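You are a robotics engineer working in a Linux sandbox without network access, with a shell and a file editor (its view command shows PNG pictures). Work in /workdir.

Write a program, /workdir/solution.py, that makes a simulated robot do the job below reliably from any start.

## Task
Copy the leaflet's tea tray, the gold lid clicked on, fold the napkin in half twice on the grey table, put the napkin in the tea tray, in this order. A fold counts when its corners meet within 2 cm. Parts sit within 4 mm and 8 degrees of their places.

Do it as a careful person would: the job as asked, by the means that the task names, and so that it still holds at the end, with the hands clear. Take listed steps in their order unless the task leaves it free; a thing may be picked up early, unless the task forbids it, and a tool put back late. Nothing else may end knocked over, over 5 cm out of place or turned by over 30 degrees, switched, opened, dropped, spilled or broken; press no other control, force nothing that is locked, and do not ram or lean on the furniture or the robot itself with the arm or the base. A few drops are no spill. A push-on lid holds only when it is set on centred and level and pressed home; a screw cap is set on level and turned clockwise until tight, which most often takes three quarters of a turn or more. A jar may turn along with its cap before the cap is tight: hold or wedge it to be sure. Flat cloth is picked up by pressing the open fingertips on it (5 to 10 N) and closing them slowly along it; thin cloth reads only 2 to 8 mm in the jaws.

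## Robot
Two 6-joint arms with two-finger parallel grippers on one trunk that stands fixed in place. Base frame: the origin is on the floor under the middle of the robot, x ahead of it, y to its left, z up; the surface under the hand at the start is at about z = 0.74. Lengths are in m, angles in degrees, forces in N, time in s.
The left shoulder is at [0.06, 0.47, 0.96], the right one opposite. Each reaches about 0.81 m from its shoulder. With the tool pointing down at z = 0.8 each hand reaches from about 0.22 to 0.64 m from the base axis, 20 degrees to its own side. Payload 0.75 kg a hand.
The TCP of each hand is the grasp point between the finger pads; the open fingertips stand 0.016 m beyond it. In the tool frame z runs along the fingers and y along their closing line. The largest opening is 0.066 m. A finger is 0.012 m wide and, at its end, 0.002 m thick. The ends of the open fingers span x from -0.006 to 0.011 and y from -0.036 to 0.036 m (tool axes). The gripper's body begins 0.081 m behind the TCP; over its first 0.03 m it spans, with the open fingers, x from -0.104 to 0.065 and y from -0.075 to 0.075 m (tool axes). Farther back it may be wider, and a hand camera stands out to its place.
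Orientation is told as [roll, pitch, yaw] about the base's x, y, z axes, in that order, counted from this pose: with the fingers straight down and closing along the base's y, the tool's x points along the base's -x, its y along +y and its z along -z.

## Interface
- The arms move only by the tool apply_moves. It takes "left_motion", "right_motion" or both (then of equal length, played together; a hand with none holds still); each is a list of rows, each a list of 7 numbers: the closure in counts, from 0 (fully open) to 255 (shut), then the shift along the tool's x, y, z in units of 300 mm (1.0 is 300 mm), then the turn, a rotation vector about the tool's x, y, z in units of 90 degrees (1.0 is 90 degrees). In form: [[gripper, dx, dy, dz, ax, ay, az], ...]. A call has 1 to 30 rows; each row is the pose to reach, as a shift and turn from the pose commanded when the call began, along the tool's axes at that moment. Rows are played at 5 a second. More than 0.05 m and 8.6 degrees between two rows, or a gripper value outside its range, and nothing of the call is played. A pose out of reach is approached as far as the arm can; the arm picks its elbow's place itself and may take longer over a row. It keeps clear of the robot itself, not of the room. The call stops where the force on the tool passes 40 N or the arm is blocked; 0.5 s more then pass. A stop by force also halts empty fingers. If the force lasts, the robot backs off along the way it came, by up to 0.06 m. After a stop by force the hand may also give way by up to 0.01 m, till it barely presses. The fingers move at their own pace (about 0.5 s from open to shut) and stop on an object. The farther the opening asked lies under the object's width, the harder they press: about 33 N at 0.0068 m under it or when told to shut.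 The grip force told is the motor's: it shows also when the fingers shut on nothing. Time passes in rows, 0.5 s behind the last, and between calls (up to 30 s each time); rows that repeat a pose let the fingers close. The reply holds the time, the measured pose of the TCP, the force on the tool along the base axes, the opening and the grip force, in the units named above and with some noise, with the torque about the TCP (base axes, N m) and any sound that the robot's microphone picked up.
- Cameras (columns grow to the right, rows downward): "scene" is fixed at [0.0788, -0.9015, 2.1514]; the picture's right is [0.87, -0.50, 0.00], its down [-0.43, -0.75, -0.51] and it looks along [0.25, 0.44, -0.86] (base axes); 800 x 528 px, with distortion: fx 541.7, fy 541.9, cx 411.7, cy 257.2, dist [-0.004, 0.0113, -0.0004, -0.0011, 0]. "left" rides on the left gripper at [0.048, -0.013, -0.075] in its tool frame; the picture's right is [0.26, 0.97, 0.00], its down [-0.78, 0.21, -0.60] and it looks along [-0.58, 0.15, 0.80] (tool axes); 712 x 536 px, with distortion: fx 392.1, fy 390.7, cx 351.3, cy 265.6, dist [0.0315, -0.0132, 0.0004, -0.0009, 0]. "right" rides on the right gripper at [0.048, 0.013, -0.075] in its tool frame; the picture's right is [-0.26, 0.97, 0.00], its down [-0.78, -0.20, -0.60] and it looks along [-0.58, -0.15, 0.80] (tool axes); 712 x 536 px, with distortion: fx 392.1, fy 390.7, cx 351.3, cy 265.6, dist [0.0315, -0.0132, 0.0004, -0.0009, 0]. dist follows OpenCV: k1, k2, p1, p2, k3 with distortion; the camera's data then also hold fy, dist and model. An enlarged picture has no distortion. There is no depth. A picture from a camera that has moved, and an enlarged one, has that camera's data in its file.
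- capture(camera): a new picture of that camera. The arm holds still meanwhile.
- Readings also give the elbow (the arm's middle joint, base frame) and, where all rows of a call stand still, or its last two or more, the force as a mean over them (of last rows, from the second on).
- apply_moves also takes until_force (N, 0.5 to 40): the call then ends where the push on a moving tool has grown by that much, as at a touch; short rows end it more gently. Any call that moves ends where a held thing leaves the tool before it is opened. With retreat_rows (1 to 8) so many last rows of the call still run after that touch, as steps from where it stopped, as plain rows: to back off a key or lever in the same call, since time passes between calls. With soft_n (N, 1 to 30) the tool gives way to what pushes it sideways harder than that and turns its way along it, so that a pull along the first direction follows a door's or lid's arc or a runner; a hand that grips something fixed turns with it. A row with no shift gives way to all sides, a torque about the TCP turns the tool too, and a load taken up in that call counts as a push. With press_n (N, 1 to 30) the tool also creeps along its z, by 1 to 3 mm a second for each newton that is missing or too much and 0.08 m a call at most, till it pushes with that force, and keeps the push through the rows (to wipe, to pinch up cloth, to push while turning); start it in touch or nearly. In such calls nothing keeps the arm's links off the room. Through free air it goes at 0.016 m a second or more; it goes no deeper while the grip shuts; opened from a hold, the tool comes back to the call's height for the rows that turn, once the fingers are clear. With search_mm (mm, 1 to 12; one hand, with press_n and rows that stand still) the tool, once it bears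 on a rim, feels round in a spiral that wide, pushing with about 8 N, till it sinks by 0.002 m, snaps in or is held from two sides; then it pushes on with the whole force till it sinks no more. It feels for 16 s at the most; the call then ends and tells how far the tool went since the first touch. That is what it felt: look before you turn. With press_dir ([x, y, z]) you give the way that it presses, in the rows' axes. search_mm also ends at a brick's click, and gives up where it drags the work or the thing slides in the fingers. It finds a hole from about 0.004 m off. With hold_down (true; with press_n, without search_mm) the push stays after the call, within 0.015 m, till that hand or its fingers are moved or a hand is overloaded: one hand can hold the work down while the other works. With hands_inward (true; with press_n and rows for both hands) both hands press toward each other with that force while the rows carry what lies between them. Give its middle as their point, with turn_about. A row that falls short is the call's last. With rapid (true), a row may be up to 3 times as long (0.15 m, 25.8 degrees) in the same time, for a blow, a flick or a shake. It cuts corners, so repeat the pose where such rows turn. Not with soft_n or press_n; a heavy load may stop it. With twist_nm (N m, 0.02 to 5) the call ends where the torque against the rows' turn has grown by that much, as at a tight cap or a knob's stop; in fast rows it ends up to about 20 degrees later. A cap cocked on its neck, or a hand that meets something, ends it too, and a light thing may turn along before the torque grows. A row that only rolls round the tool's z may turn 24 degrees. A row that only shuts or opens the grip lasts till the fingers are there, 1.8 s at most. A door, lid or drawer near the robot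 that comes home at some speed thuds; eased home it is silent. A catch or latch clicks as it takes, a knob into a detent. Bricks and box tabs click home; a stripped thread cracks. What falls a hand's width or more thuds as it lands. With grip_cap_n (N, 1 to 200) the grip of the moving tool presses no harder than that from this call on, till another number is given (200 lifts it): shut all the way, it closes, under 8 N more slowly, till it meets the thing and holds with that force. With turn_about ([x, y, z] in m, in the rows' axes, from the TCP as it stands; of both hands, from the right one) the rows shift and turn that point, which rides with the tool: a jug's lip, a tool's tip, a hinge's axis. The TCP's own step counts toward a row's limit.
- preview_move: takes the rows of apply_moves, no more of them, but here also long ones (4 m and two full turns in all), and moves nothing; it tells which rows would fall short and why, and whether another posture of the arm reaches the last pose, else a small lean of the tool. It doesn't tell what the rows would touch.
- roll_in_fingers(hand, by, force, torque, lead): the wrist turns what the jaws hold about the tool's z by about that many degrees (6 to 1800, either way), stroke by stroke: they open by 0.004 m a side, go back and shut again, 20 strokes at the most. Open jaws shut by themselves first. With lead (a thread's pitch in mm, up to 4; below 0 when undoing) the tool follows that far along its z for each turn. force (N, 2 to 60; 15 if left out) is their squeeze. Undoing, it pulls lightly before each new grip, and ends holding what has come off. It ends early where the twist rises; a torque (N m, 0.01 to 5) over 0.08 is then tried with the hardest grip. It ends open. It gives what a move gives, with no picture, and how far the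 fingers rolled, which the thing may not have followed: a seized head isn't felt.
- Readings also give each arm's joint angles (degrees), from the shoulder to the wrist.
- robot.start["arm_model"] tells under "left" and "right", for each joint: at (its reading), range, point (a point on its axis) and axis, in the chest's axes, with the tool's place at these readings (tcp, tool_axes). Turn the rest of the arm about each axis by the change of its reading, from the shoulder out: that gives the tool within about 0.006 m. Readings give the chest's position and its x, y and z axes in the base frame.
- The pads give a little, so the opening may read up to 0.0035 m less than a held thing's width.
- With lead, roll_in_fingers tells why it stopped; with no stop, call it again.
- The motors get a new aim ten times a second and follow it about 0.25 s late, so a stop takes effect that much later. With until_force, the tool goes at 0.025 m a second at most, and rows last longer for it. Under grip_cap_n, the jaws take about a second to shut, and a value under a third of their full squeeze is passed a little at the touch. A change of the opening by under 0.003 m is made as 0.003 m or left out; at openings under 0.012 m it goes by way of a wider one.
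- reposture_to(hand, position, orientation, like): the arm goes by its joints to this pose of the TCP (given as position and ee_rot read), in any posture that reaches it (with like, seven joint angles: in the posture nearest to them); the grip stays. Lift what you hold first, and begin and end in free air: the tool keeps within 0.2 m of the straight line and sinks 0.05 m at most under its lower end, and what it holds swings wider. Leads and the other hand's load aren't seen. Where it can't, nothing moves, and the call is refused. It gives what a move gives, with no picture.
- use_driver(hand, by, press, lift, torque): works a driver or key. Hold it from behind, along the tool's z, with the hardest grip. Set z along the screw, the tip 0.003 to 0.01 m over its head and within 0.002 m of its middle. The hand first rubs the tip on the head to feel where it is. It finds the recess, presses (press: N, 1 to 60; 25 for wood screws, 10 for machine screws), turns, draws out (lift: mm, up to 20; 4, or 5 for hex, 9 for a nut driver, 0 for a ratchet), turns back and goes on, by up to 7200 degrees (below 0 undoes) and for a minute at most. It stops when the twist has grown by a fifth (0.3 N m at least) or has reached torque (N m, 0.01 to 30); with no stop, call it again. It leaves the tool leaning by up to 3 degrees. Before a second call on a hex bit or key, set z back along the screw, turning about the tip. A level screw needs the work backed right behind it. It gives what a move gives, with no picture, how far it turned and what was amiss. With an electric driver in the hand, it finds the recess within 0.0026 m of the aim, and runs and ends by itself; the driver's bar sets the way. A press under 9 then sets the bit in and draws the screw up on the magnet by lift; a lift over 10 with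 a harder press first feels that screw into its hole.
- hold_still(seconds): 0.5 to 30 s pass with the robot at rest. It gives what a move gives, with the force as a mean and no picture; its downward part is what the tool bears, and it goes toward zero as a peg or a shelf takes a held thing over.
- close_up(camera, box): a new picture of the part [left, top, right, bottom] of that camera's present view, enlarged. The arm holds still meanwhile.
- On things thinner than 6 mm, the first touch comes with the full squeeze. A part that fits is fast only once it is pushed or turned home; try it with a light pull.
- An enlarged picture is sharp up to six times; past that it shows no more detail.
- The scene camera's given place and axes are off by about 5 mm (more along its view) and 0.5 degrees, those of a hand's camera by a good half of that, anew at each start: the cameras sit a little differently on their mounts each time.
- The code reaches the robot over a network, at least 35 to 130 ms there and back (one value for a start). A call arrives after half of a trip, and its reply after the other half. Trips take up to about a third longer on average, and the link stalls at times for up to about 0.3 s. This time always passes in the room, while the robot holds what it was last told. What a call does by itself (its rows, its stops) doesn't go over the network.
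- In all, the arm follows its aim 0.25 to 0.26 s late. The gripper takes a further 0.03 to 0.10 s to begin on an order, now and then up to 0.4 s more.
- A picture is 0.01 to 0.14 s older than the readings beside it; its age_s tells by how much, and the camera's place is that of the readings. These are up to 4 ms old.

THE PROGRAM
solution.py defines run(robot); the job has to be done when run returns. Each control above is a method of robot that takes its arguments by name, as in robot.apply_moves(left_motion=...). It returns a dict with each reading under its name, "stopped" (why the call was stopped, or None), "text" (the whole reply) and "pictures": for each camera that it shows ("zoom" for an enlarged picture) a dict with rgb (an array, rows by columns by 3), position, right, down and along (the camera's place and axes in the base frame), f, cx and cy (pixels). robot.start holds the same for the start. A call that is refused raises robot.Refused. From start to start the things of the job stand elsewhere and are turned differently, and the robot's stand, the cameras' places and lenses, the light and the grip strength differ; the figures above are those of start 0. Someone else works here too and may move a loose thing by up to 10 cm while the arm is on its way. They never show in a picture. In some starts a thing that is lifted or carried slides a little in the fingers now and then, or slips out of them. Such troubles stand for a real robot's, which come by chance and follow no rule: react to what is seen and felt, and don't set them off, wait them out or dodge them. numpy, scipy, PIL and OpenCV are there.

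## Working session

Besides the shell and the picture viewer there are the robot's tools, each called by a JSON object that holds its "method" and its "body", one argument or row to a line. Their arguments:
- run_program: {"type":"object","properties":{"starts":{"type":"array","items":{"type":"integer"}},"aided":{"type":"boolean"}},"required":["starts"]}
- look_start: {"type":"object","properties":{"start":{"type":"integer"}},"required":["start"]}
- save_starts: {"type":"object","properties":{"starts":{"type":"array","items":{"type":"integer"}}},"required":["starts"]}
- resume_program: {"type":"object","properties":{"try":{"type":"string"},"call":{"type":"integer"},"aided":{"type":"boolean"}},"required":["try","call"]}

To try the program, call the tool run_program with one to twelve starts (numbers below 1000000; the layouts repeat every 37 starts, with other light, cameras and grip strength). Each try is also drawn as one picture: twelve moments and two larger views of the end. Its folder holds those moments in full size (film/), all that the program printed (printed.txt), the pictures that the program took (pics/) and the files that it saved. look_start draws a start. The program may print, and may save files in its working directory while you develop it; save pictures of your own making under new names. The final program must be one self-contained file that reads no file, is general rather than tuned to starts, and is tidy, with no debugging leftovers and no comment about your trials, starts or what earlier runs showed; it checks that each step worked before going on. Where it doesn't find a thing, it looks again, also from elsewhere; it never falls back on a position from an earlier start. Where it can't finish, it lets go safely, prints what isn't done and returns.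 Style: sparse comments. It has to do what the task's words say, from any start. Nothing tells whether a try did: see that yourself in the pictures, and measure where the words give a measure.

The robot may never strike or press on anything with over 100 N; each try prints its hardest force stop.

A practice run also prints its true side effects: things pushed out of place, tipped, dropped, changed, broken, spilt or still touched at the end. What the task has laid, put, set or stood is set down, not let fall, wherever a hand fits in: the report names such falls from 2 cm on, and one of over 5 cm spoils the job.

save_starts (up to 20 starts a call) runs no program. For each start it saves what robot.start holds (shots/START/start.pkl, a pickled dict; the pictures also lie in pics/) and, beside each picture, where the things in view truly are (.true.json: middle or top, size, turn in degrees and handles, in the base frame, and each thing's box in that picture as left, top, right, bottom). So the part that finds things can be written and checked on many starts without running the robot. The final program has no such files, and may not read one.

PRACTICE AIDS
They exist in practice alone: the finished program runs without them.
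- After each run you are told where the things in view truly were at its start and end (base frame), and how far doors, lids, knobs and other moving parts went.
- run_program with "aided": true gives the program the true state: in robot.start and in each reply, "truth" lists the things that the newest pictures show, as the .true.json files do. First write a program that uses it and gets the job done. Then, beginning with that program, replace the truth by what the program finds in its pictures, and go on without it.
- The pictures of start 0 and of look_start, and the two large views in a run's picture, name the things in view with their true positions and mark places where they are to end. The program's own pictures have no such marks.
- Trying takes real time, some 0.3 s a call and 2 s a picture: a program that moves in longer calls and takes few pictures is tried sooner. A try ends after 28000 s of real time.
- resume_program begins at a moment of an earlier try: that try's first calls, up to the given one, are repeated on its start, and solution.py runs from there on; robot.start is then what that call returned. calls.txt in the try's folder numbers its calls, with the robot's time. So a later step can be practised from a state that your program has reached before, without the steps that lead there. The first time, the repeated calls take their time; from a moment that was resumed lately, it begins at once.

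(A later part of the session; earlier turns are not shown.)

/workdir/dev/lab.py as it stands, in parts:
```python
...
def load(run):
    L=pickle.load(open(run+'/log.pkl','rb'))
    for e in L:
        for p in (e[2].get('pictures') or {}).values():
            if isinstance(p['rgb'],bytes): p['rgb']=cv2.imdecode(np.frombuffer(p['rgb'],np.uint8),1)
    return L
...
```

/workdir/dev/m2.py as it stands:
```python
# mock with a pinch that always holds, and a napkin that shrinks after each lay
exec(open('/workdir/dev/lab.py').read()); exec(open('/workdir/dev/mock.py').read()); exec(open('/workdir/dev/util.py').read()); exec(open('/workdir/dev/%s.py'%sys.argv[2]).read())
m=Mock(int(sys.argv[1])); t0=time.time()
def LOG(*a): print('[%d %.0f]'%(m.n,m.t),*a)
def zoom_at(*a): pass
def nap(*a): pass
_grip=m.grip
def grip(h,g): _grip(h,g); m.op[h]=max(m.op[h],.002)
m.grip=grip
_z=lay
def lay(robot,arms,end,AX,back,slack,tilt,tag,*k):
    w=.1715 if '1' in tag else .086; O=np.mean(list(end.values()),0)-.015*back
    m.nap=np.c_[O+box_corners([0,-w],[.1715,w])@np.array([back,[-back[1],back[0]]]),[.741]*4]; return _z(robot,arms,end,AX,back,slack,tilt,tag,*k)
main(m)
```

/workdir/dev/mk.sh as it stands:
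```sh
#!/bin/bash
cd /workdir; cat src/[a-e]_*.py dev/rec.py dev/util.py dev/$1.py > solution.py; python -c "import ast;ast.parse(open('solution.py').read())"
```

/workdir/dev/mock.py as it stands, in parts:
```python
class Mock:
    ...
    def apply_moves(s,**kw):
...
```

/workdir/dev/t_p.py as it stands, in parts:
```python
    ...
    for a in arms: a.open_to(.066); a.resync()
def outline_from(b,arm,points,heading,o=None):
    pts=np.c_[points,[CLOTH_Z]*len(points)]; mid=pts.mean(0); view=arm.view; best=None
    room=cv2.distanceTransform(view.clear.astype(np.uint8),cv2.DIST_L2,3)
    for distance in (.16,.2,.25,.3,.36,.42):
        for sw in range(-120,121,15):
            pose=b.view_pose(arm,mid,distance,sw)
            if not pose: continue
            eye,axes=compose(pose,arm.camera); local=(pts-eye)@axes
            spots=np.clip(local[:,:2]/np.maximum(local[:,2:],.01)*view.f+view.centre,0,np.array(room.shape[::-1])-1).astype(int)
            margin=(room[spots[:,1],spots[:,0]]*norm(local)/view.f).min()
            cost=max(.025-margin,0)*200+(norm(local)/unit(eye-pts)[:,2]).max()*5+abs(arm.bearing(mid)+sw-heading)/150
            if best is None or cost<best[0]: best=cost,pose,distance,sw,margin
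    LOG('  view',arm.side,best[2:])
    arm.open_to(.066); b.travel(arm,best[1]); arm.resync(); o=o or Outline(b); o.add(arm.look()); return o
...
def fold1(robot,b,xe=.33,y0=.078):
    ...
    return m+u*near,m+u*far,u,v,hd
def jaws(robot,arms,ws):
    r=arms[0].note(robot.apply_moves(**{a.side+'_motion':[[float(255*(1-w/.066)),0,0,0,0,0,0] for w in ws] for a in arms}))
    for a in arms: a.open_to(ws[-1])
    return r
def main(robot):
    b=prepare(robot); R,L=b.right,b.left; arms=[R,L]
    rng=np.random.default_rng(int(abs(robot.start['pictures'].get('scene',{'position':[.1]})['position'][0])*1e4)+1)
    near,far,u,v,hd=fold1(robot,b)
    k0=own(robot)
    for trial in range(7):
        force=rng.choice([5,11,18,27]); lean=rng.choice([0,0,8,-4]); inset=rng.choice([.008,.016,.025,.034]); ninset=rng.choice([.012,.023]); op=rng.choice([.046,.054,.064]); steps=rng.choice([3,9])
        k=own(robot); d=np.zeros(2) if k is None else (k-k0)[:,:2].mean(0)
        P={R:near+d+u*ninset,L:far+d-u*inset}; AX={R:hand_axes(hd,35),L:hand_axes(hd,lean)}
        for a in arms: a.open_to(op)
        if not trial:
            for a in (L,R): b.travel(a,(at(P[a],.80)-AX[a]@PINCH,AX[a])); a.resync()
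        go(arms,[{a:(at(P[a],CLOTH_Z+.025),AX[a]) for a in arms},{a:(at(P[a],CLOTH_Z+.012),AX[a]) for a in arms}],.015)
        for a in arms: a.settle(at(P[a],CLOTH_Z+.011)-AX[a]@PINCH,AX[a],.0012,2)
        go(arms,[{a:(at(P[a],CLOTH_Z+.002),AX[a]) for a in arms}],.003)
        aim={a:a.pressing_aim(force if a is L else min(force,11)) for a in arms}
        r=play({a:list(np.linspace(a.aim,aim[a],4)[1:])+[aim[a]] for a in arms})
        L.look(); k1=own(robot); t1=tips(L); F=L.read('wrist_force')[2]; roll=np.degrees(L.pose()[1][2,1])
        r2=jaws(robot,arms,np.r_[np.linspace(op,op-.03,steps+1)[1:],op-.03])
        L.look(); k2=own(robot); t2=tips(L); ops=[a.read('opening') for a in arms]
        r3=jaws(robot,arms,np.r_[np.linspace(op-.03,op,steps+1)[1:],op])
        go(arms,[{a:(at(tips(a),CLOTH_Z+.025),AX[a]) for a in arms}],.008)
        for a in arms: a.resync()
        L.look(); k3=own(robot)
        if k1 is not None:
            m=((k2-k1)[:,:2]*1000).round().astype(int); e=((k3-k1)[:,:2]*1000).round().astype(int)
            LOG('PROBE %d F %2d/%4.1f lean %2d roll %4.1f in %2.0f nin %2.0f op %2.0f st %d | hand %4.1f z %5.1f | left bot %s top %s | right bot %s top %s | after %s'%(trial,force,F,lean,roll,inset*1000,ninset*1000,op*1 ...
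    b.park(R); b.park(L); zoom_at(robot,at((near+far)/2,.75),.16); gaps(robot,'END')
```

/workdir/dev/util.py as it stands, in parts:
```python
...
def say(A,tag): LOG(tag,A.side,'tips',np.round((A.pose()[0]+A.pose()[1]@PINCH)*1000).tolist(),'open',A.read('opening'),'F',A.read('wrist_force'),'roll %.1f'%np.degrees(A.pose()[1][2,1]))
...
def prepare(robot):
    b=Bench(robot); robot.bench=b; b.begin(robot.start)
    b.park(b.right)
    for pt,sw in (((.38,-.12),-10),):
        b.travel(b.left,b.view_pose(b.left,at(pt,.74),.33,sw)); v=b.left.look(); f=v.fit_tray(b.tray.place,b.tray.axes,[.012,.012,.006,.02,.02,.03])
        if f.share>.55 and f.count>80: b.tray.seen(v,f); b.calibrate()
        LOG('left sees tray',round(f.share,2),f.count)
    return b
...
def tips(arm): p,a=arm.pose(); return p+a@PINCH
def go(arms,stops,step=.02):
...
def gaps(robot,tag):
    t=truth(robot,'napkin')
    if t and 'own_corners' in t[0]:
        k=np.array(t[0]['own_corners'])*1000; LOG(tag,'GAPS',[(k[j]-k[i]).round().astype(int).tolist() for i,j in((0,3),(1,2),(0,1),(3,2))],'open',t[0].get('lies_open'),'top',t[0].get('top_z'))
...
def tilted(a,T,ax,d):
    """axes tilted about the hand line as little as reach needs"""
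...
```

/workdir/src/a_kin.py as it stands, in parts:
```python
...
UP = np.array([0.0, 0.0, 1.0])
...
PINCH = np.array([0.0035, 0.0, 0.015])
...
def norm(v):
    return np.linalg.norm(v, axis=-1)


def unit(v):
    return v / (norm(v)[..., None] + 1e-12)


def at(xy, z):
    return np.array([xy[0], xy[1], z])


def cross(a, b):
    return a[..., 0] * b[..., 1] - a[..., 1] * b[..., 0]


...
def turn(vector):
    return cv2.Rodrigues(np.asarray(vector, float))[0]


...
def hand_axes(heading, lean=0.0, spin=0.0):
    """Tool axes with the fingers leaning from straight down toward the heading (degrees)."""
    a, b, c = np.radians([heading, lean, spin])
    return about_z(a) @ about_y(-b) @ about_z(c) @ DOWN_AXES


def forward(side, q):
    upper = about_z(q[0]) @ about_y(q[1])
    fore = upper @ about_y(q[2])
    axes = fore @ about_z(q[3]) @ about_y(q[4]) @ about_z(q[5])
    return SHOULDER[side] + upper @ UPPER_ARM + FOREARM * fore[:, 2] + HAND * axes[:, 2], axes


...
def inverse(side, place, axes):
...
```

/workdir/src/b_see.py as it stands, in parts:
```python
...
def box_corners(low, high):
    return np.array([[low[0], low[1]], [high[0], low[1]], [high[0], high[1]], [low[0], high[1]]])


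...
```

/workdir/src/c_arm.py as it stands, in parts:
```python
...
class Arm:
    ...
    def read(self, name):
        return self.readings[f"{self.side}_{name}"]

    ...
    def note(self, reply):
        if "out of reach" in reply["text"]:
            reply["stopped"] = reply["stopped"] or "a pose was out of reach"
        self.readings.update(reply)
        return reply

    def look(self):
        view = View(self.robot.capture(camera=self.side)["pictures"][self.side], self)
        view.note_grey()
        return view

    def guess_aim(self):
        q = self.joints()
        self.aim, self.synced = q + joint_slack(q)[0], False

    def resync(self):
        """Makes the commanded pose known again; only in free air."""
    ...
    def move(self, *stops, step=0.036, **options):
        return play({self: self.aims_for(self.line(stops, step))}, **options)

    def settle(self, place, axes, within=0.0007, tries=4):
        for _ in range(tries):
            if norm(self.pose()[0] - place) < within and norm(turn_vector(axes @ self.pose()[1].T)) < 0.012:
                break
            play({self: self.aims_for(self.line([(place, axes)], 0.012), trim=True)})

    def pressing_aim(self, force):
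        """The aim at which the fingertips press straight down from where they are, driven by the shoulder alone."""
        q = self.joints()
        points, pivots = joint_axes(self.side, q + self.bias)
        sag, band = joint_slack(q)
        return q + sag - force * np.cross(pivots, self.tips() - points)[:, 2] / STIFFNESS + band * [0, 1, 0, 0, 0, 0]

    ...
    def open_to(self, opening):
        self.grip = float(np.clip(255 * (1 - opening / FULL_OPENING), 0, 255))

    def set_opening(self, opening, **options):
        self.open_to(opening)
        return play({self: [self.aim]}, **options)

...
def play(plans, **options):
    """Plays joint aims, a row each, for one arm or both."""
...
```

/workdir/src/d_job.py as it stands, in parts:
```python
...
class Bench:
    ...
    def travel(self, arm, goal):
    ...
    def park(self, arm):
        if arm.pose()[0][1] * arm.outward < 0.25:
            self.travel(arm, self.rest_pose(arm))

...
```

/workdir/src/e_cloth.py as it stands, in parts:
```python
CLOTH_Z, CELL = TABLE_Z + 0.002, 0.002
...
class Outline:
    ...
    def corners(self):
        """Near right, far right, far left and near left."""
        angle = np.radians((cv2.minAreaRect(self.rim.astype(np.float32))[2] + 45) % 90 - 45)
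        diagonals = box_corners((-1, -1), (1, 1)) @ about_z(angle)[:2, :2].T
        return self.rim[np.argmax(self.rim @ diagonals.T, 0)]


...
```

View /workdir/dev/n024.jpg

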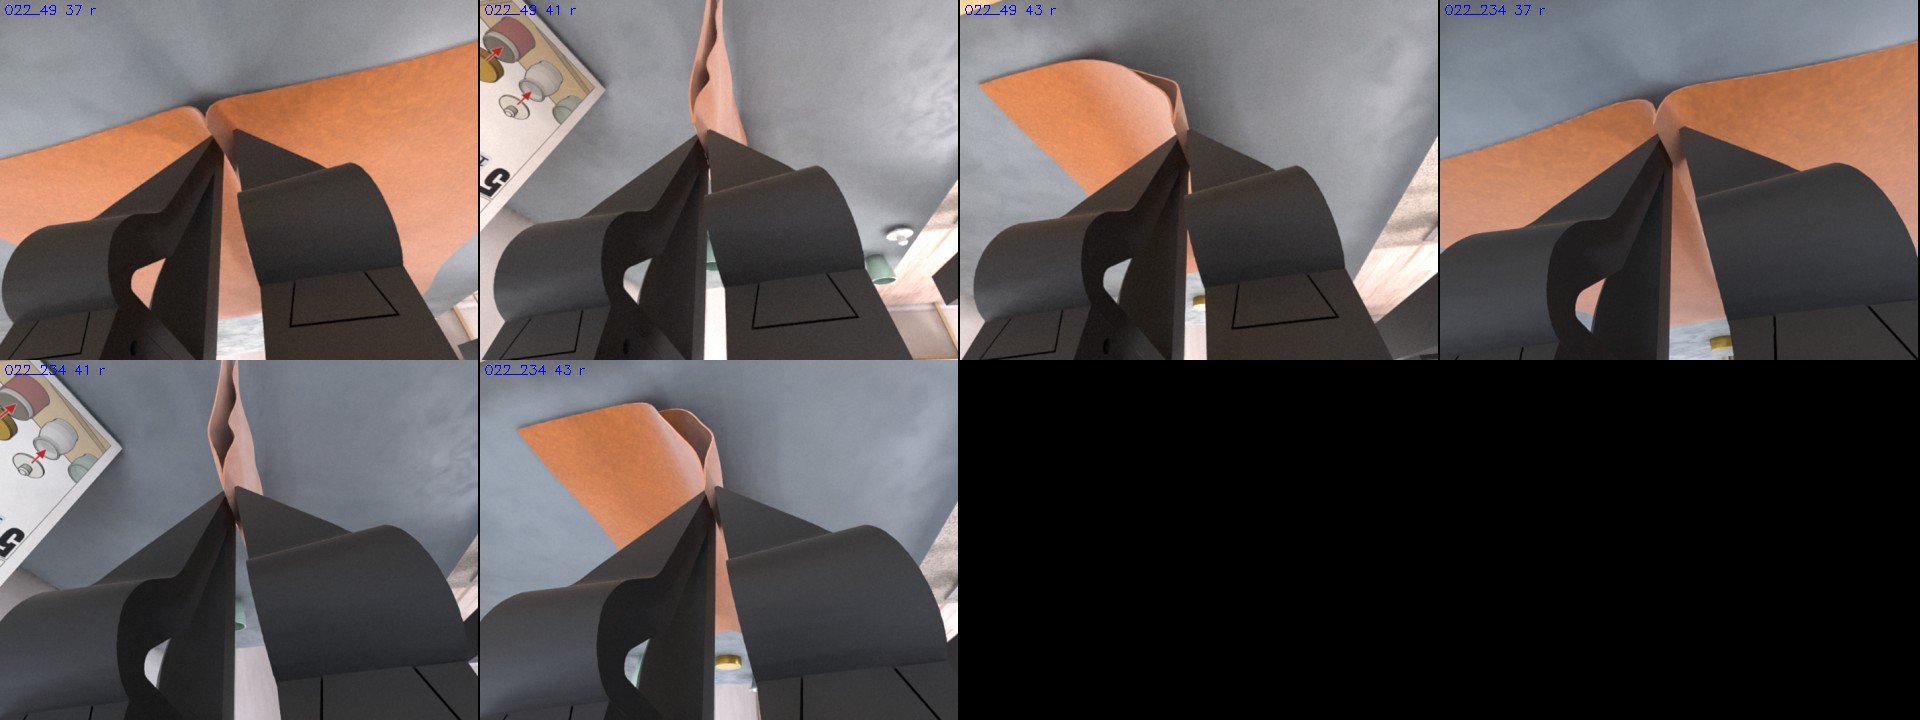

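```bash
cd /workdir && python - <<'E'
import json,glob,numpy as np
for s in list(range(37))+[49,86]:
    for f in glob.glob(f'shots/{s}/pics/*scene*.true.json'):
        d=json.load(open(f))
        for t in (d if isinstance(d,list) else d.get('things',d)):
            if t['name']=='napkin':
                k=np.array(t['own_corners'])*1000; e=np.roll(k,-1,0)-k; L=np.linalg.norm(e,axis=1)
                print(s,k[:,:2].round().astype(int).tolist(),L.round(),'skew',round(e[0]@e[1]/L[0]),round(e[2]@e[3]/L[2]))
E
```

```text
0 [[287, 25], [347, -313], [685, -260], [625, 78]] [343. 342. 343. 342.] skew 7 7
1 [[267, 197], [265, -146], [606, -156], [609, 188]] [343. 341. 344. 342.] skew 8 6
2 [[354, 256], [358, -87], [699, -91], [696, 253]] [343. 341. 344. 342.] skew 8 6
3 [[261, 118], [332, -218], [667, -155], [597, 182]] [343. 341. 344. 342.] skew 8 6
4 [[293, 175], [340, -165], [679, -125], [632, 215]] [343. 341. 343. 341.] skew 7 7
5 [[296, 165], [310, -178], [651, -172], [637, 172]] [343. 341. 344. 341.] skew 8 7
6 [[256, 131], [274, -212], [615, -201], [597, 142]] [343. 341. 343. 341.] skew 7 7
7 [[258, 167], [276, -175], [617, -165], [599, 179]] [342. 341. 344. 341.] skew 8 6
8 [[251, 135], [277, -207], [617, -189], [593, 154]] [343. 340. 344. 343.] skew 8 5
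9 [[260, 232], [290, -109], [630, -88], [601, 255]] [342. 341. 344. 342.] skew 9 6
10 [[280, 147], [319, -194], [659, -163], [620, 179]] [343. 341. 344. 342.] skew 8 7
11 [[215, 89], [222, -254], [564, -254], [557, 89]] [343. 342. 343. 342.] skew 7 7
12 [[283, 267], [283, -77], [624, -84], [625, 260]] [344. 341. 344. 342.] skew 7 6
13 [[293, 168], [296, -175], [638, -179], [635, 165]] [343. 342. 344. 342.] skew 7 6
14 [[273, 45], [316, -296], [656, -259], [612, 82]] [344. 342. 344. 341.] skew 6 7
15 [[282, 51], [296, -292], [637, -286], [624, 57]] [343. 341. 343. 342.] skew 8 7
16 [[338, 70], [312, -272], [651, -306], [678, 37]] [343. 341. 344. 342.] skew 8 6
17 [[246, 62], [342, -268], [672, -179], [576, 150]] [344. 342. 343. 342.] skew 7 8
18 [[261, 118], [346, -215], [679, -137], [594, 196]] [344. 342. 344. 342.] skew 7 7
19 [[296, 120], [372, -215], [706, -146], [631, 188]] [344. 341. 342. 342.] skew 7 7
20 [[246, 254], [264, -89], [605, -77], [587, 266]] [343. 341. 343. 341.] skew 6 6
21 [[249, 182], [306, -157], [644, -107], [587, 232]] [344. 342. 344. 342.] skew 7 7
22 [[279, 148], [304, -194], [645, -176], [621, 167]] [343. 341. 344. 343.] skew 7 5
23 [[268, 152], [298, -190], [639, -166], [608, 176]] [343. 342. 343. 341.] skew 6 7
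24 [[266, 257], [294, -85], [635, -63], [607, 279]] [343. 342. 343. 342.] skew 6 6
25 [[321, 227], [302, -116], [642, -142], [662, 201]] [344. 341. 344. 342.] skew 7 6
26 [[299, 33], [347, -307], [686, -266], [638, 75]] [343. 341. 344. 342.] skew 7 6
27 [[319, 131], [282, -210], [620, -255], [658, 87]] [343. 341. 344. 342.] skew 8 6
28 [[272, 89], [320, -251], [658, -211], [611, 129]] [343. 340. 343. 341.] skew 8 7
29 [[303, 193], [308, -150], [650, -152], [645, 191]] [343. 342. 343. 342.] skew 7 7
30 [[262, 155], [300, -186], [640, -155], [603, 186]] [343. 341. 343. 342.] skew 7 6
31 [[294, 120], [271, -222], [611, -253], [635, 90]] [343. 341. 344. 342.] skew 8 6
32 [[197, 170], [270, -166], [605, -100], [533, 235]] [344. 341. 343. 342.] skew 7 7
33 [[305, 81], [309, -263], [650, -265], [646, 78]] [344. 341. 343. 341.] skew 6 7
34 [[203, 215], [221, -128], [562, -116], [544, 227]] [343. 341. 343. 341.] skew 6 6
35 [[284, 132], [332, -208], [670, -168], [623, 172]] [343. 340. 343. 341.] skew 8 7
36 [[243, 120], [253, -223], [594, -220], [584, 124]] [343. 341. 344. 341.] skew 7 6
49 [[283, 267], [283, -77], [624, -84], [625, 260]] [344. 341. 344. 342.] skew 7 6
86 [[283, 267], [283, -76], [624, -83], [624, 260]] [343. 341. 343. 341.] skew 7 7
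```

```bash
cd /workdir && cat > dev/t_q.py <<'E'
HANG=.157
X=np.array([1.,0]); Y=np.array([0,1.])
def st(a,tag,P): LOG(tag,a.side,'off',((tips(a)-P)*1000).round(1),'roll %.1f'%np.degrees(a.pose()[1][2,1]),'op',a.read('opening'),a.read('wrist_force'))
def press(arms,force):
    aim={a:a.pressing_aim(force[a]) for a in arms}
    return play({a:list(np.linspace(a.aim,aim[a],4)[1:])+[aim[a]] for a in arms})
def shut(robot,arms,op,force,shift=None,step=.0052):
    for _ in range(5):
        press(arms,force); w0=max(a.read('opening') for a in arms)
        ws=np.r_[np.linspace(w0,.014,2+int(max(w0-.014,0)/step))[1:] if w0>.018 else [],0]
        rows={a.side+'_motion':[[float(255*(1-w/.066)),*(np.zeros(3) if shift is None else forward(a.side,a.aim)[1].T@shift*(w0-w)/2/.3).tolist(),0,0,0] for w in ws] for a in arms}
        r=arms[0].note(robot.apply_moves(**rows))
        if not r['stopped']: break
        for a in arms: a.guess_aim(); a.open_to(min(x.read('opening') for x in arms))
    for a in arms:
        a.open_to(0)
        if shift is not None: p,ax=forward(a.side,a.aim); a.aim=inverse(a.side,p+shift*w0/2,ax)
def mpinch(robot,P,AX,op,force,z=CLOTH_Z,shift=None,step=.0052):
    arms=list(P)
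    for a in arms: a.open_to(op)
    go(arms,[{a:(at(P[a],z+.03),AX[a]) for a in arms},{a:(at(P[a],z+.009),AX[a]) for a in arms}],.015)
    for a in arms: a.settle(at(P[a],z+.007)-AX[a]@PINCH,AX[a],.0012,2)
    go(arms,[{a:(at(P[a],CLOTH_Z+.002),AX[a]) for a in arms}],.003)
    shut(robot,arms,op,force if isinstance(force,dict) else {a:force for a in arms},shift,step)
    for a in arms: st(a,'PINCH',at(P[a],CLOTH_Z))
    arms[0].look(); nap(robot,'  pinched'); gaps(robot,'  pinched')
    T={a:tips(a)[:2] for a in arms}
    go(arms,[{a:(at(T[a],CLOTH_Z+.02),AX[a]) for a in arms}],.006)
    for a in arms: a.resync()
    return T
def lay(robot,arms,end,AX,back,slack,tilt,tag,floor=.74,H=HANG):
    n=np.cross(at(back,0),UP); L=H+slack
    def pose(s,z,t=0): return {a:tilted(a,at(end[a]+(L-s)*back,floor+z),turn(n*np.radians(t))@AX[a],back) for a in arms}
    go(arms,[pose(0,H+.03),pose(0,H+.014)],.012)
    if tag=='2': zoom_at(robot,at(end[arms[0]]+.15*back+.07*X,.82),.13); gaps(robot,tag+' hang'); nap(robot,'  ')
    go(arms,[pose(.03,H-.006),pose(.07,H-.03),pose(.13,H-.085,tilt/2),pose(L,.014+.004*(tag=='2'),tilt)],.012)
    if tag=='2':
        for a in arms: a.look(); say(a,'  laid')
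        gaps(robot,tag+' laid')
    for a in arms: a.open_to(.018)
    play({a:[a.aim] for a in arms})
    go(arms,[pose(L+.024+.006*(tag=='2'),.016+.008*tilt/25+.006*(tag=='2'),tilt),pose(L+.028+.006*(tag=='2'),.06)],.008)
    for a in arms: a.open_to(.066); a.resync()
E
python - <<'E'
s=open('/workdir/dev/t_p.py').read()
a=s[s.index('def outline_from'):s.index('def jaws')]
body='''
def main(robot):
    b=prepare(robot); R,L=b.right,b.left; arms=[R,L]; S={R:1,L:-1}
    rng=np.random.default_rng(int(abs(robot.start['pictures'].get('scene',{'position':[.1]})['position'][0])*1e4)+2)
    force=rng.choice([9,14]); lean=rng.choice([0,6]); inset=rng.choice([.026,.034,.042]); ninset=rng.choice([.012,.018]); step=rng.choice([.0052,.01]); slack=rng.choice([.03,.045])
    depth=rng.choice([.028,.04]); lift=rng.choice([.04,.055]); op=.0655
    LOG('VARIANT F',force,'lean',lean,'in',inset,'nin',ninset,'step',step,'slack',slack,'depth',depth,'lift',lift)
    near,far,u,v,hd=fold1(robot,b)
    P={R:near+u*ninset,L:far-u*inset}; AX={R:hand_axes(hd,37),L:hand_axes(hd,lean)}
    for a in (L,R): b.travel(a,(at(P[a],.80)-AX[a]@PINCH,AX[a])); a.resync()
    T=mpinch(robot,P,AX,op,{R:9,L:force},CLOTH_Z+.008,step=step); half=norm(T[L]-T[R])/2; mid=(T[L]+T[R])/2
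    go(arms,[{a:(at(T[a],.785),AX[a]) for a in arms}],.012)
    for a in arms: a.look(); say(a,'  half')
    gaps(robot,'2 half')
    go(arms,[{a:tilted(a,at(T[a]+.02*Y,.74+HANG+.03),AX[a],Y) for a in arms}],.012)
    lay(robot,arms,{a:np.array([mid[0]-S[a]*half,0.]) for a in arms},{R:hand_axes(0,37),L:hand_axes(0,8)},Y,slack,0,'2',H=HANG-.006)
    go(arms,[{a:(tips(a)+[0,-S[a]*.05,.03],a.pose()[1]) for a in arms}],.02)
    b.park(R); b.park(L); mid=np.array([mid[0]+.01,.06]); zoom_at(robot,at(mid,.75),.11); gaps(robot,'FOLD 2'); nap(robot,'  ')
    transfer(robot,b,mid,depth,lift)
def transfer(robot,b,mid,depth,lift):
    R=b.right
    o=outline_from(b,R,mid+box_corners((-.1,-.1),(.1,.1)),60); c=o.corners(); LOG('corners',(c*1000).round().tolist(),'unseen',len(o.unseen))
    u=unit(c[1]-c[0]); v=np.array([-u[1],u[0]]); hd=np.degrees(np.arctan2(u[1],u[0])); E=(c[0]+c[1])/2
    band=(o.rim[abs((o.rim-E)@u)<.02]-E)@v; E=E+v*np.median(band[band<.08]); op=depth+.016
    P=E+(depth-op/2)*v; ax=hand_axes(hd,10); b.travel(R,(at(P,.80)-ax@PINCH,ax)); R.resync(); R.look()
    T=mpinch(robot,{R:P},{R:ax},op,6,CLOTH_Z+.016,at(v,0))[R]
    go([R],[{R:(at(T-.01*v,.74+lift),ax)}],.012); R.look(); say(R,'  half'); zoom_at(robot,at(mid,.76),.11); gaps(robot,'3 half')
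    basin=b.tray.place[:2]-.043*X; rim=b.tray.place[1]+.15; ax=hand_axes(0,10); end=basin-Y*(.105-depth); roll=lambda t:turn(np.radians([t,0,0]))@ax
    go([R],[{R:(np.array([basin[0],min(rim+.03,T[1]-.05),.74+lift]),ax)},{R:(np.array([basin[0],rim-.06,.745+lift]),ax)}],.01); R.look(); zoom_at(robot,np.array([basin[0],rim,.76]),.12); gaps(robot,'3 rim')
    go([R],[{R:(at(end+.04*Y,.746+lift*.8),roll(10))},{R:(at(end,.76),roll(30))}],.01); R.look(); gaps(robot,'3 laid')
    R.set_opening(.018); go([R],[{R:(at(end-depth*Y,.77),roll(30))},{R:(at(end-(depth+.01)*Y,.82),roll(20))}],.008)
    R.open_to(.066); R.move((R.pose()[0]+[0,-.05,.1],R.pose()[1])); R.look(); zoom_at(robot,at(basin,.75),.12); gaps(robot,'END'); nap(robot,'  ')
'''
open('/workdir/dev/t_q.py','a').write(a+body)
E
sed -i "s/lay(robot,arms,end,AX,back,slack,tilt,tag,\*k):/lay(robot,arms,end,AX,back,slack,tilt,tag,*k,**kw):/; s/return _z(robot,arms,end,AX,back,slack,tilt,tag,\*k)/return _z(robot,arms,end,AX,back,slack,tilt,tag,*k,**kw)/" dev/m2.py
dev/mk.sh t_q && timeout 500 python dev/m2.py 49 t_q | grep -v "view\|corner " | tail -40
```

```text
[13 21] left sees tray 0.84 449
[13 21] VARIANT F 14 lean 0 in 0.042 nin 0.012 step 0.01 slack 0.045 depth 0.04 lift 0.04
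[23 35] corners [[286.0, -76.0], [622.0, -82.0], [624.0, 260.0], [284.0, 266.0]]
[34 63] PINCH right off [-8.5 -8.9 -1. ] roll 1.6 op 0.002 [0, 0, 0]
[34 63] PINCH left off [-5.   2.8 -1.1] roll -1.2 op 0.002 [0, 0, 0]
[37 74]    tilted right -3
[37 74]    tilted right -3
[48 114] corners [[314.0, -92.0], [484.0, -92.0], [484.0, 250.0], [316.0, 248.0]] unseen 0
[48 114]   edges 0.003999982800390589 -0.16802273792608446
[56 137] PINCH right off [ -5.8 -12.8   0.7] roll -2.7 op 0.002 [0, 0, 0]
[56 137] PINCH left off [-13.1  12.2  -2.1] roll 2.5 op 0.002 [0, 0, 0]
[60 143]   half right tips [322.0, 67.0, 785.0] open 0.002 F [0, 0, 0] roll -0.0
[61 143]   half left tips [433.0, 91.0, 785.0] open 0.002 F [0, 0, 0] roll -0.0
[62 150]    tilted right -36
[62 150]    tilted right -33
[63 157]    tilted right -24
[63 157]    tilted right -9
[65 168]   laid right tips [321.0, 0.0, 758.0] open 0.002 F [0, 0, 0] roll -0.0
[66 168]   laid left tips [434.0, 0.0, 758.0] open 0.002 F [0, 0, 0] roll 0.0
[67 169]    tilted left 6
[67 169]    tilted left 9
[73 188] corners [[290.0, -14.0], [462.0, -12.0], [460.0, 156.0], [290.0, 156.0]] unseen 0
[80 201] PINCH right off [-2.7 19.4 -1.4] roll -1.4 op 0.002 [0, 0, 0]
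[84 204]   half right tips [373.0, 7.0, 780.0] open 0.002 F [0, 0, 0] roll -0.1
```

```bash
cd /workdir && sed -i 's/np.array(\[mid\[0\]-S\[a\]\*half,0.\])/np.array([mid[0]-S[a]*half,-.02])/; s/mid=np.array(\[mid\[0\]+.01,.06\])/mid=np.array([mid[0]+.01,.04])/' dev/t_q.py; dev/mk.sh t_q
```

```text
(no output)
```

{"method": "run_program", "body": {
  "starts": [12,49,86,123,160,197,234,271],
  "aided": true
}}

```text
start 12: the program ran to its end; ended at 194 s after 100 calls; force stops 0; side effects: none; picture: runs/023_start12/film.png
truly, at the start (base frame, m): small tea cup middle [0.302, 0.528, 0.767], turned -171.0 degrees; small tea cup middle [0.642, 0.343, 0.767], turned 64.0 degrees; honey pot middle [0.728, 0.306, 0.777], turned -121.0 degrees; honey pot lid middle [0.284, 0.393, 0.754], turned 155.0 degrees; tea caddy middle [0.428, 0.483, 0.773], turned 168.0 degrees; tea strainer middle [0.464, 0.576, 0.754], turned -94.0 degrees; caddy lid middle [0.5, 0.399, 0.748], turned -68.0 degrees; napkin middle [0.458, 0.088, 0.74], its own corners [[0.283, 0.267, 0.741], [0.283, -0.077, 0.741], [0.624, -0.084, 0.741], [0.625, 0.26, 0.741]], 100% lying open; grey table top [0.585, 0.06, 0.74], turned -90.0 degrees; tea tray top [0.396, -0.285, 0.746], turned -90.0 degrees; tea tray middle [0.44, -0.285, 0.749], turned -90.0 degrees
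truly, at the end (base frame, m): small tea cup middle [0.302, 0.528, 0.767], turned -171.0 degrees; small tea cup middle [0.642, 0.343, 0.767], turned 64.0 degrees; honey pot middle [0.728, 0.306, 0.777], turned -121.0 degrees; honey pot lid middle [0.284, 0.393, 0.754], turned 155.0 degrees; tea caddy middle [0.428, 0.483, 0.773], turned 168.0 degrees; tea strainer middle [0.464, 0.576, 0.754], turned -94.0 degrees; caddy lid middle [0.5, 0.399, 0.748], turned -68.0 degrees; napkin middle [0.372, -0.273, 0.752], its own corners [[0.396, -0.143, 0.758], [0.389, -0.145, 0.747], [0.481, -0.206, 0.747], [0.446, -0.238, 0.748]], 33% lying open; grey table top [0.585, 0.06, 0.74], turned -90.0 degrees; tea tray top [0.396, -0.285, 0.746], turned -90.0 degrees; tea tray middle [0.44, -0.285, 0.749], turned -90.0 degrees

start 49: the program ran to its end; ended at 195 s after 105 calls; force stops 0; side effects: none; picture: runs/023_start49/film.png
truly, at the start (base frame, m): small tea cup middle [0.302, 0.528, 0.767], turned -171.0 degrees; small tea cup middle [0.642, 0.343, 0.767], turned 64.0 degrees; honey pot middle [0.728, 0.306, 0.777], turned -121.0 degrees; honey pot lid middle [0.284, 0.393, 0.754], turned 155.0 degrees; tea caddy middle [0.428, 0.483, 0.773], turned 168.0 degrees; tea strainer middle [0.464, 0.576, 0.754], turned -94.0 degrees; caddy lid middle [0.5, 0.399, 0.748], turned -68.0 degrees; napkin middle [0.458, 0.088, 0.74], its own corners [[0.283, 0.267, 0.741], [0.283, -0.077, 0.741], [0.624, -0.084, 0.741], [0.625, 0.26, 0.741]], 100% lying open; grey table top [0.585, 0.06, 0.74], turned -90.0 degrees; tea tray top [0.396, -0.285, 0.746], turned -90.0 degrees; tea tray middle [0.44, -0.285, 0.749], turned -90.0 degrees
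truly, at the end (base frame, m): small tea cup middle [0.302, 0.528, 0.767], turned -171.0 degrees; small tea cup middle [0.642, 0.343, 0.767], turned 64.0 degrees; honey pot middle [0.728, 0.306, 0.777], turned -121.0 degrees; honey pot lid middle [0.284, 0.393, 0.754], turned 155.0 degrees; tea caddy middle [0.428, 0.483, 0.773], turned 168.0 degrees; tea strainer middle [0.464, 0.576, 0.754], turned -94.0 degrees; caddy lid middle [0.5, 0.399, 0.748], turned -68.0 degrees; napkin middle [0.373, -0.274, 0.75], its own corners [[0.378, -0.144, 0.747], [0.425, -0.165, 0.747], [0.488, -0.214, 0.747], [0.484, -0.242, 0.748]], 35% lying open; grey table top [0.585, 0.06, 0.74], turned -90.0 degrees; tea tray middle [0.44, -0.285, 0.749], turned -90.0 degrees

start 86: the program ran to its end; ended at 193 s after 107 calls; force stops 0; side effects: none; picture: runs/023_start86/film.png
truly, at the start (base frame, m): small tea cup middle [0.302, 0.528, 0.767], turned -171.0 degrees; small tea cup middle [0.642, 0.343, 0.767], turned 64.0 degrees; honey pot middle [0.728, 0.306, 0.777], turned -121.0 degrees; honey pot lid middle [0.284, 0.393, 0.754], turned 155.0 degrees; tea caddy middle [0.428, 0.484, 0.773], turned 168.0 degrees; tea strainer middle [0.464, 0.576, 0.754], turned -94.0 degrees; caddy lid middle [0.5, 0.4, 0.748], turned -68.0 degrees; napkin middle [0.458, 0.088, 0.74], its own corners [[0.283, 0.267, 0.741], [0.283, -0.076, 0.741], [0.624, -0.083, 0.741], [0.624, 0.26, 0.741]], 100% lying open; grey table top [0.585, 0.06, 0.74], turned -90.0 degrees; tea tray top [0.397, -0.285, 0.746], turned -90.0 degrees; tea tray middle [0.44, -0.285, 0.749], turned -90.0 degrees
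truly, at the end (base frame, m): small tea cup middle [0.302, 0.528, 0.767], turned -171.0 degrees; small tea cup middle [0.642, 0.343, 0.767], turned 64.0 degrees; honey pot middle [0.728, 0.306, 0.777], turned -121.0 degrees; honey pot lid middle [0.284, 0.393, 0.754], turned 155.0 degrees; tea caddy middle [0.428, 0.484, 0.773], turned 168.0 degrees; tea strainer middle [0.464, 0.576, 0.754], turned -94.0 degrees; caddy lid middle [0.5, 0.4, 0.748], turned -68.0 degrees; napkin middle [0.386, -0.272, 0.749], its own corners [[0.447, -0.164, 0.747], [0.441, -0.168, 0.747], [0.487, -0.209, 0.747], [0.498, -0.245, 0.747]], 34% lying open; grey table top [0.585, 0.06, 0.74], turned -90.0 degrees; tea tray top [0.397, -0.285, 0.746], turned -90.0 degrees; tea tray middle [0.44, -0.285, 0.749], turned -90.0 degrees

start 123: the program ran to its end; ended at 192 s after 103 calls; force stops 0; side effects: none; picture: runs/023_start123/film.png
truly, at the start (base frame, m): small tea cup middle [0.302, 0.528, 0.767], turned -171.0 degrees; small tea cup middle [0.642, 0.343, 0.767], turned 64.0 degrees; honey pot middle [0.728, 0.306, 0.777], turned -121.0 degrees; honey pot lid middle [0.284, 0.393, 0.754], turned 155.0 degrees; tea caddy middle [0.428, 0.483, 0.773], turned 168.0 degrees; tea strainer middle [0.464, 0.576, 0.754], turned -94.0 degrees; caddy lid middle [0.5, 0.399, 0.748], turned -68.0 degrees; napkin middle [0.458, 0.088, 0.74], its own corners [[0.283, 0.267, 0.741], [0.283, -0.077, 0.741], [0.624, -0.084, 0.741], [0.625, 0.26, 0.741]], 100% lying open; grey table top [0.585, 0.06, 0.74], turned -90.0 degrees; tea tray top [0.396, -0.285, 0.746], turned -90.0 degrees; tea tray middle [0.44, -0.285, 0.749], turned -90.0 degrees
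truly, at the end (base frame, m): small tea cup middle [0.302, 0.528, 0.767], turned -171.0 degrees; small tea cup middle [0.642, 0.343, 0.767], turned 64.0 degrees; honey pot middle [0.728, 0.306, 0.777], turned -121.0 degrees; honey pot lid middle [0.284, 0.393, 0.754], turned 155.0 degrees; tea caddy middle [0.428, 0.483, 0.773], turned 168.0 degrees; tea strainer middle [0.464, 0.576, 0.754], turned -94.0 degrees; caddy lid middle [0.5, 0.399, 0.748], turned -68.0 degrees; napkin middle [0.389, -0.26, 0.753], its own corners [[0.398, -0.125, 0.772], [0.43, -0.145, 0.747], [0.516, -0.229, 0.768], [0.441, -0.205, 0.749]], 35% lying open; grey table top [0.585, 0.06, 0.74], turned -90.0 degrees; tea tray middle [0.44, -0.285, 0.749], turned -90.0 degrees

start 160: the program ran to its end; ended at 206 s after 108 calls; force stops 0; side effects: none; picture: runs/023_start160/film.png
truly, at the start (base frame, m): small tea cup middle [0.302, 0.528, 0.767], turned -171.0 degrees; small tea cup middle [0.642, 0.343, 0.767], turned 64.0 degrees; honey pot middle [0.728, 0.306, 0.777], turned -121.0 degrees; honey pot lid middle [0.284, 0.393, 0.754], turned 155.0 degrees; tea caddy middle [0.428, 0.484, 0.773], turned 168.0 degrees; tea strainer middle [0.464, 0.576, 0.754], turned -94.0 degrees; caddy lid middle [0.5, 0.4, 0.748], turned -68.0 degrees; napkin middle [0.458, 0.088, 0.74], its own corners [[0.283, 0.267, 0.741], [0.283, -0.076, 0.741], [0.624, -0.083, 0.741], [0.624, 0.26, 0.741]], 100% lying open; grey table top [0.585, 0.06, 0.74], turned -90.0 degrees; tea tray top [0.397, -0.285, 0.746], turned -90.0 degrees; tea tray middle [0.44, -0.285, 0.749], turned -90.0 degrees
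truly, at the end (base frame, m): small tea cup middle [0.302, 0.528, 0.767], turned -171.0 degrees; small tea cup middle [0.642, 0.343, 0.767], turned 64.0 degrees; honey pot middle [0.728, 0.306, 0.777], turned -121.0 degrees; honey pot lid middle [0.284, 0.393, 0.754], turned 155.0 degrees; tea caddy middle [0.428, 0.484, 0.773], turned 168.0 degrees; tea strainer middle [0.464, 0.576, 0.754], turned -94.0 degrees; caddy lid middle [0.5, 0.4, 0.748], turned -68.0 degrees; napkin middle [0.373, -0.26, 0.755], its own corners [[0.412, -0.124, 0.77], [0.276, -0.109, 0.769], [0.497, -0.239, 0.747], [0.505, -0.279, 0.747]], 40% lying open; grey table top [0.585, 0.06, 0.74], turned -90.0 degrees; tea tray top [0.397, -0.285, 0.746], turned -90.0 degrees; tea tray middle [0.44, -0.285, 0.749], turned -90.0 degrees

start 197: the program ran to its end; ended at 194 s after 100 calls; force stops 0; side effects: none; picture: runs/023_start197/film.png
truly, at the start (base frame, m): small tea cup middle [0.302, 0.528, 0.767], turned -171.0 degrees; small tea cup middle [0.642, 0.343, 0.767], turned 64.0 degrees; honey pot middle [0.728, 0.306, 0.777], turned -121.0 degrees; honey pot lid middle [0.284, 0.393, 0.754], turned 155.0 degrees; tea caddy middle [0.428, 0.484, 0.773], turned 168.0 degrees; tea strainer middle [0.464, 0.576, 0.754], turned -94.0 degrees; caddy lid middle [0.5, 0.4, 0.748], turned -68.0 degrees; napkin middle [0.458, 0.088, 0.74], its own corners [[0.283, 0.267, 0.741], [0.283, -0.076, 0.741], [0.624, -0.083, 0.741], [0.624, 0.26, 0.741]], 100% lying open; grey table top [0.585, 0.06, 0.74], turned -90.0 degrees; tea tray top [0.397, -0.285, 0.746], turned -90.0 degrees; tea tray middle [0.44, -0.285, 0.749], turned -90.0 degrees
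truly, at the end (base frame, m): small tea cup middle [0.302, 0.528, 0.767], turned -171.0 degrees; small tea cup middle [0.642, 0.343, 0.767], turned 64.0 degrees; honey pot lid middle [0.284, 0.393, 0.754], turned 155.0 degrees; tea caddy middle [0.428, 0.484, 0.773], turned 168.0 degrees; tea strainer middle [0.464, 0.576, 0.754], turned -94.0 degrees; caddy lid middle [0.5, 0.4, 0.748], turned -68.0 degrees; napkin middle [0.381, -0.265, 0.75], its own corners [[0.405, -0.141, 0.764], [0.401, -0.142, 0.757], [0.488, -0.194, 0.747], [0.49, -0.257, 0.748]], 35% lying open; grey table top [0.585, 0.06, 0.74], turned -90.0 degrees; tea tray top [0.397, -0.285, 0.746], turned -90.0 degrees; tea tray middle [0.44, -0.285, 0.749], turned -90.0 degrees

start 234: the program ran to its end; ended at 187 s after 102 calls; force stops 0; side effects: none; picture: runs/023_start234/film.png
truly, at the start (base frame, m): small tea cup middle [0.302, 0.528, 0.767], turned -171.0 degrees; small tea cup middle [0.642, 0.343, 0.767], turned 64.0 degrees; honey pot middle [0.728, 0.306, 0.777], turned -121.0 degrees; honey pot lid middle [0.284, 0.393, 0.754], turned 155.0 degrees; tea caddy middle [0.428, 0.483, 0.773], turned 168.0 degrees; tea strainer middle [0.464, 0.576, 0.754], turned -94.0 degrees; caddy lid middle [0.5, 0.399, 0.748], turned -68.0 degrees; napkin middle [0.458, 0.088, 0.74], its own corners [[0.283, 0.267, 0.741], [0.283, -0.077, 0.741], [0.624, -0.084, 0.741], [0.625, 0.26, 0.741]], 100% lying open; grey table top [0.585, 0.06, 0.74], turned -90.0 degrees; tea tray top [0.396, -0.285, 0.746], turned -90.0 degrees; tea tray middle [0.44, -0.285, 0.749], turned -90.0 degrees
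truly, at the end (base frame, m): small tea cup middle [0.302, 0.528, 0.767], turned -171.0 degrees; small tea cup middle [0.642, 0.343, 0.767], turned 64.0 degrees; honey pot middle [0.728, 0.306, 0.777], turned -121.0 degrees; honey pot lid middle [0.284, 0.393, 0.754], turned 155.0 degrees; tea caddy middle [0.428, 0.483, 0.773], turned 168.0 degrees; caddy lid middle [0.5, 0.399, 0.748], turned -68.0 degrees; napkin middle [0.377, -0.287, 0.751], its own corners [[0.4, -0.16, 0.747], [0.395, -0.169, 0.747], [0.485, -0.229, 0.747], [0.501, -0.262, 0.747]], 32% lying open; grey table top [0.585, 0.06, 0.74], turned -90.0 degrees; tea tray top [0.396, -0.285, 0.746], turned -90.0 degrees; tea tray middle [0.44, -0.285, 0.749], turned -90.0 degrees

start 271: the program ran to its end; ended at 195 s after 109 calls; force stops 0; side effects: none; picture: runs/023_start271/film.png
truly, at the start (base frame, m): small tea cup middle [0.302, 0.528, 0.767], turned -171.0 degrees; small tea cup middle [0.642, 0.343, 0.767], turned 64.0 degrees; honey pot middle [0.728, 0.306, 0.777], turned -121.0 degrees; honey pot lid middle [0.284, 0.393, 0.754], turned 155.0 degrees; tea caddy middle [0.428, 0.483, 0.773], turned 168.0 degrees; tea strainer middle [0.464, 0.576, 0.754], turned -94.0 degrees; caddy lid middle [0.5, 0.399, 0.748], turned -68.0 degrees; napkin middle [0.458, 0.088, 0.74], its own corners [[0.283, 0.267, 0.741], [0.283, -0.077, 0.741], [0.624, -0.084, 0.741], [0.625, 0.26, 0.741]], 100% lying open; grey table top [0.585, 0.06, 0.74], turned -90.0 degrees; tea tray top [0.396, -0.285, 0.746], turned -90.0 degrees; tea tray middle [0.44, -0.285, 0.749], turned -90.0 degrees
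truly, at the end (base frame, m): small tea cup middle [0.302, 0.528, 0.767], turned -171.0 degrees; small tea cup middle [0.642, 0.343, 0.767], turned 64.0 degrees; honey pot middle [0.728, 0.306, 0.777], turned -121.0 degrees; honey pot lid middle [0.284, 0.393, 0.754], turned 155.0 degrees; tea caddy middle [0.428, 0.483, 0.773], turned 168.0 degrees; tea strainer middle [0.464, 0.576, 0.754], turned -94.0 degrees; caddy lid middle [0.5, 0.399, 0.748], turned -68.0 degrees; napkin middle [0.378, -0.259, 0.753], its own corners [[0.375, -0.101, 0.763], [0.362, -0.124, 0.758], [0.505, -0.254, 0.747], [0.518, -0.274, 0.765]], 35% lying open; grey table top [0.585, 0.06, 0.74], turned -90.0 degrees; tea tray top [0.396, -0.285, 0.746], turned -90.0 degrees; tea tray middle [0.44, -0.285, 0.749], turned -90.0 degrees
```

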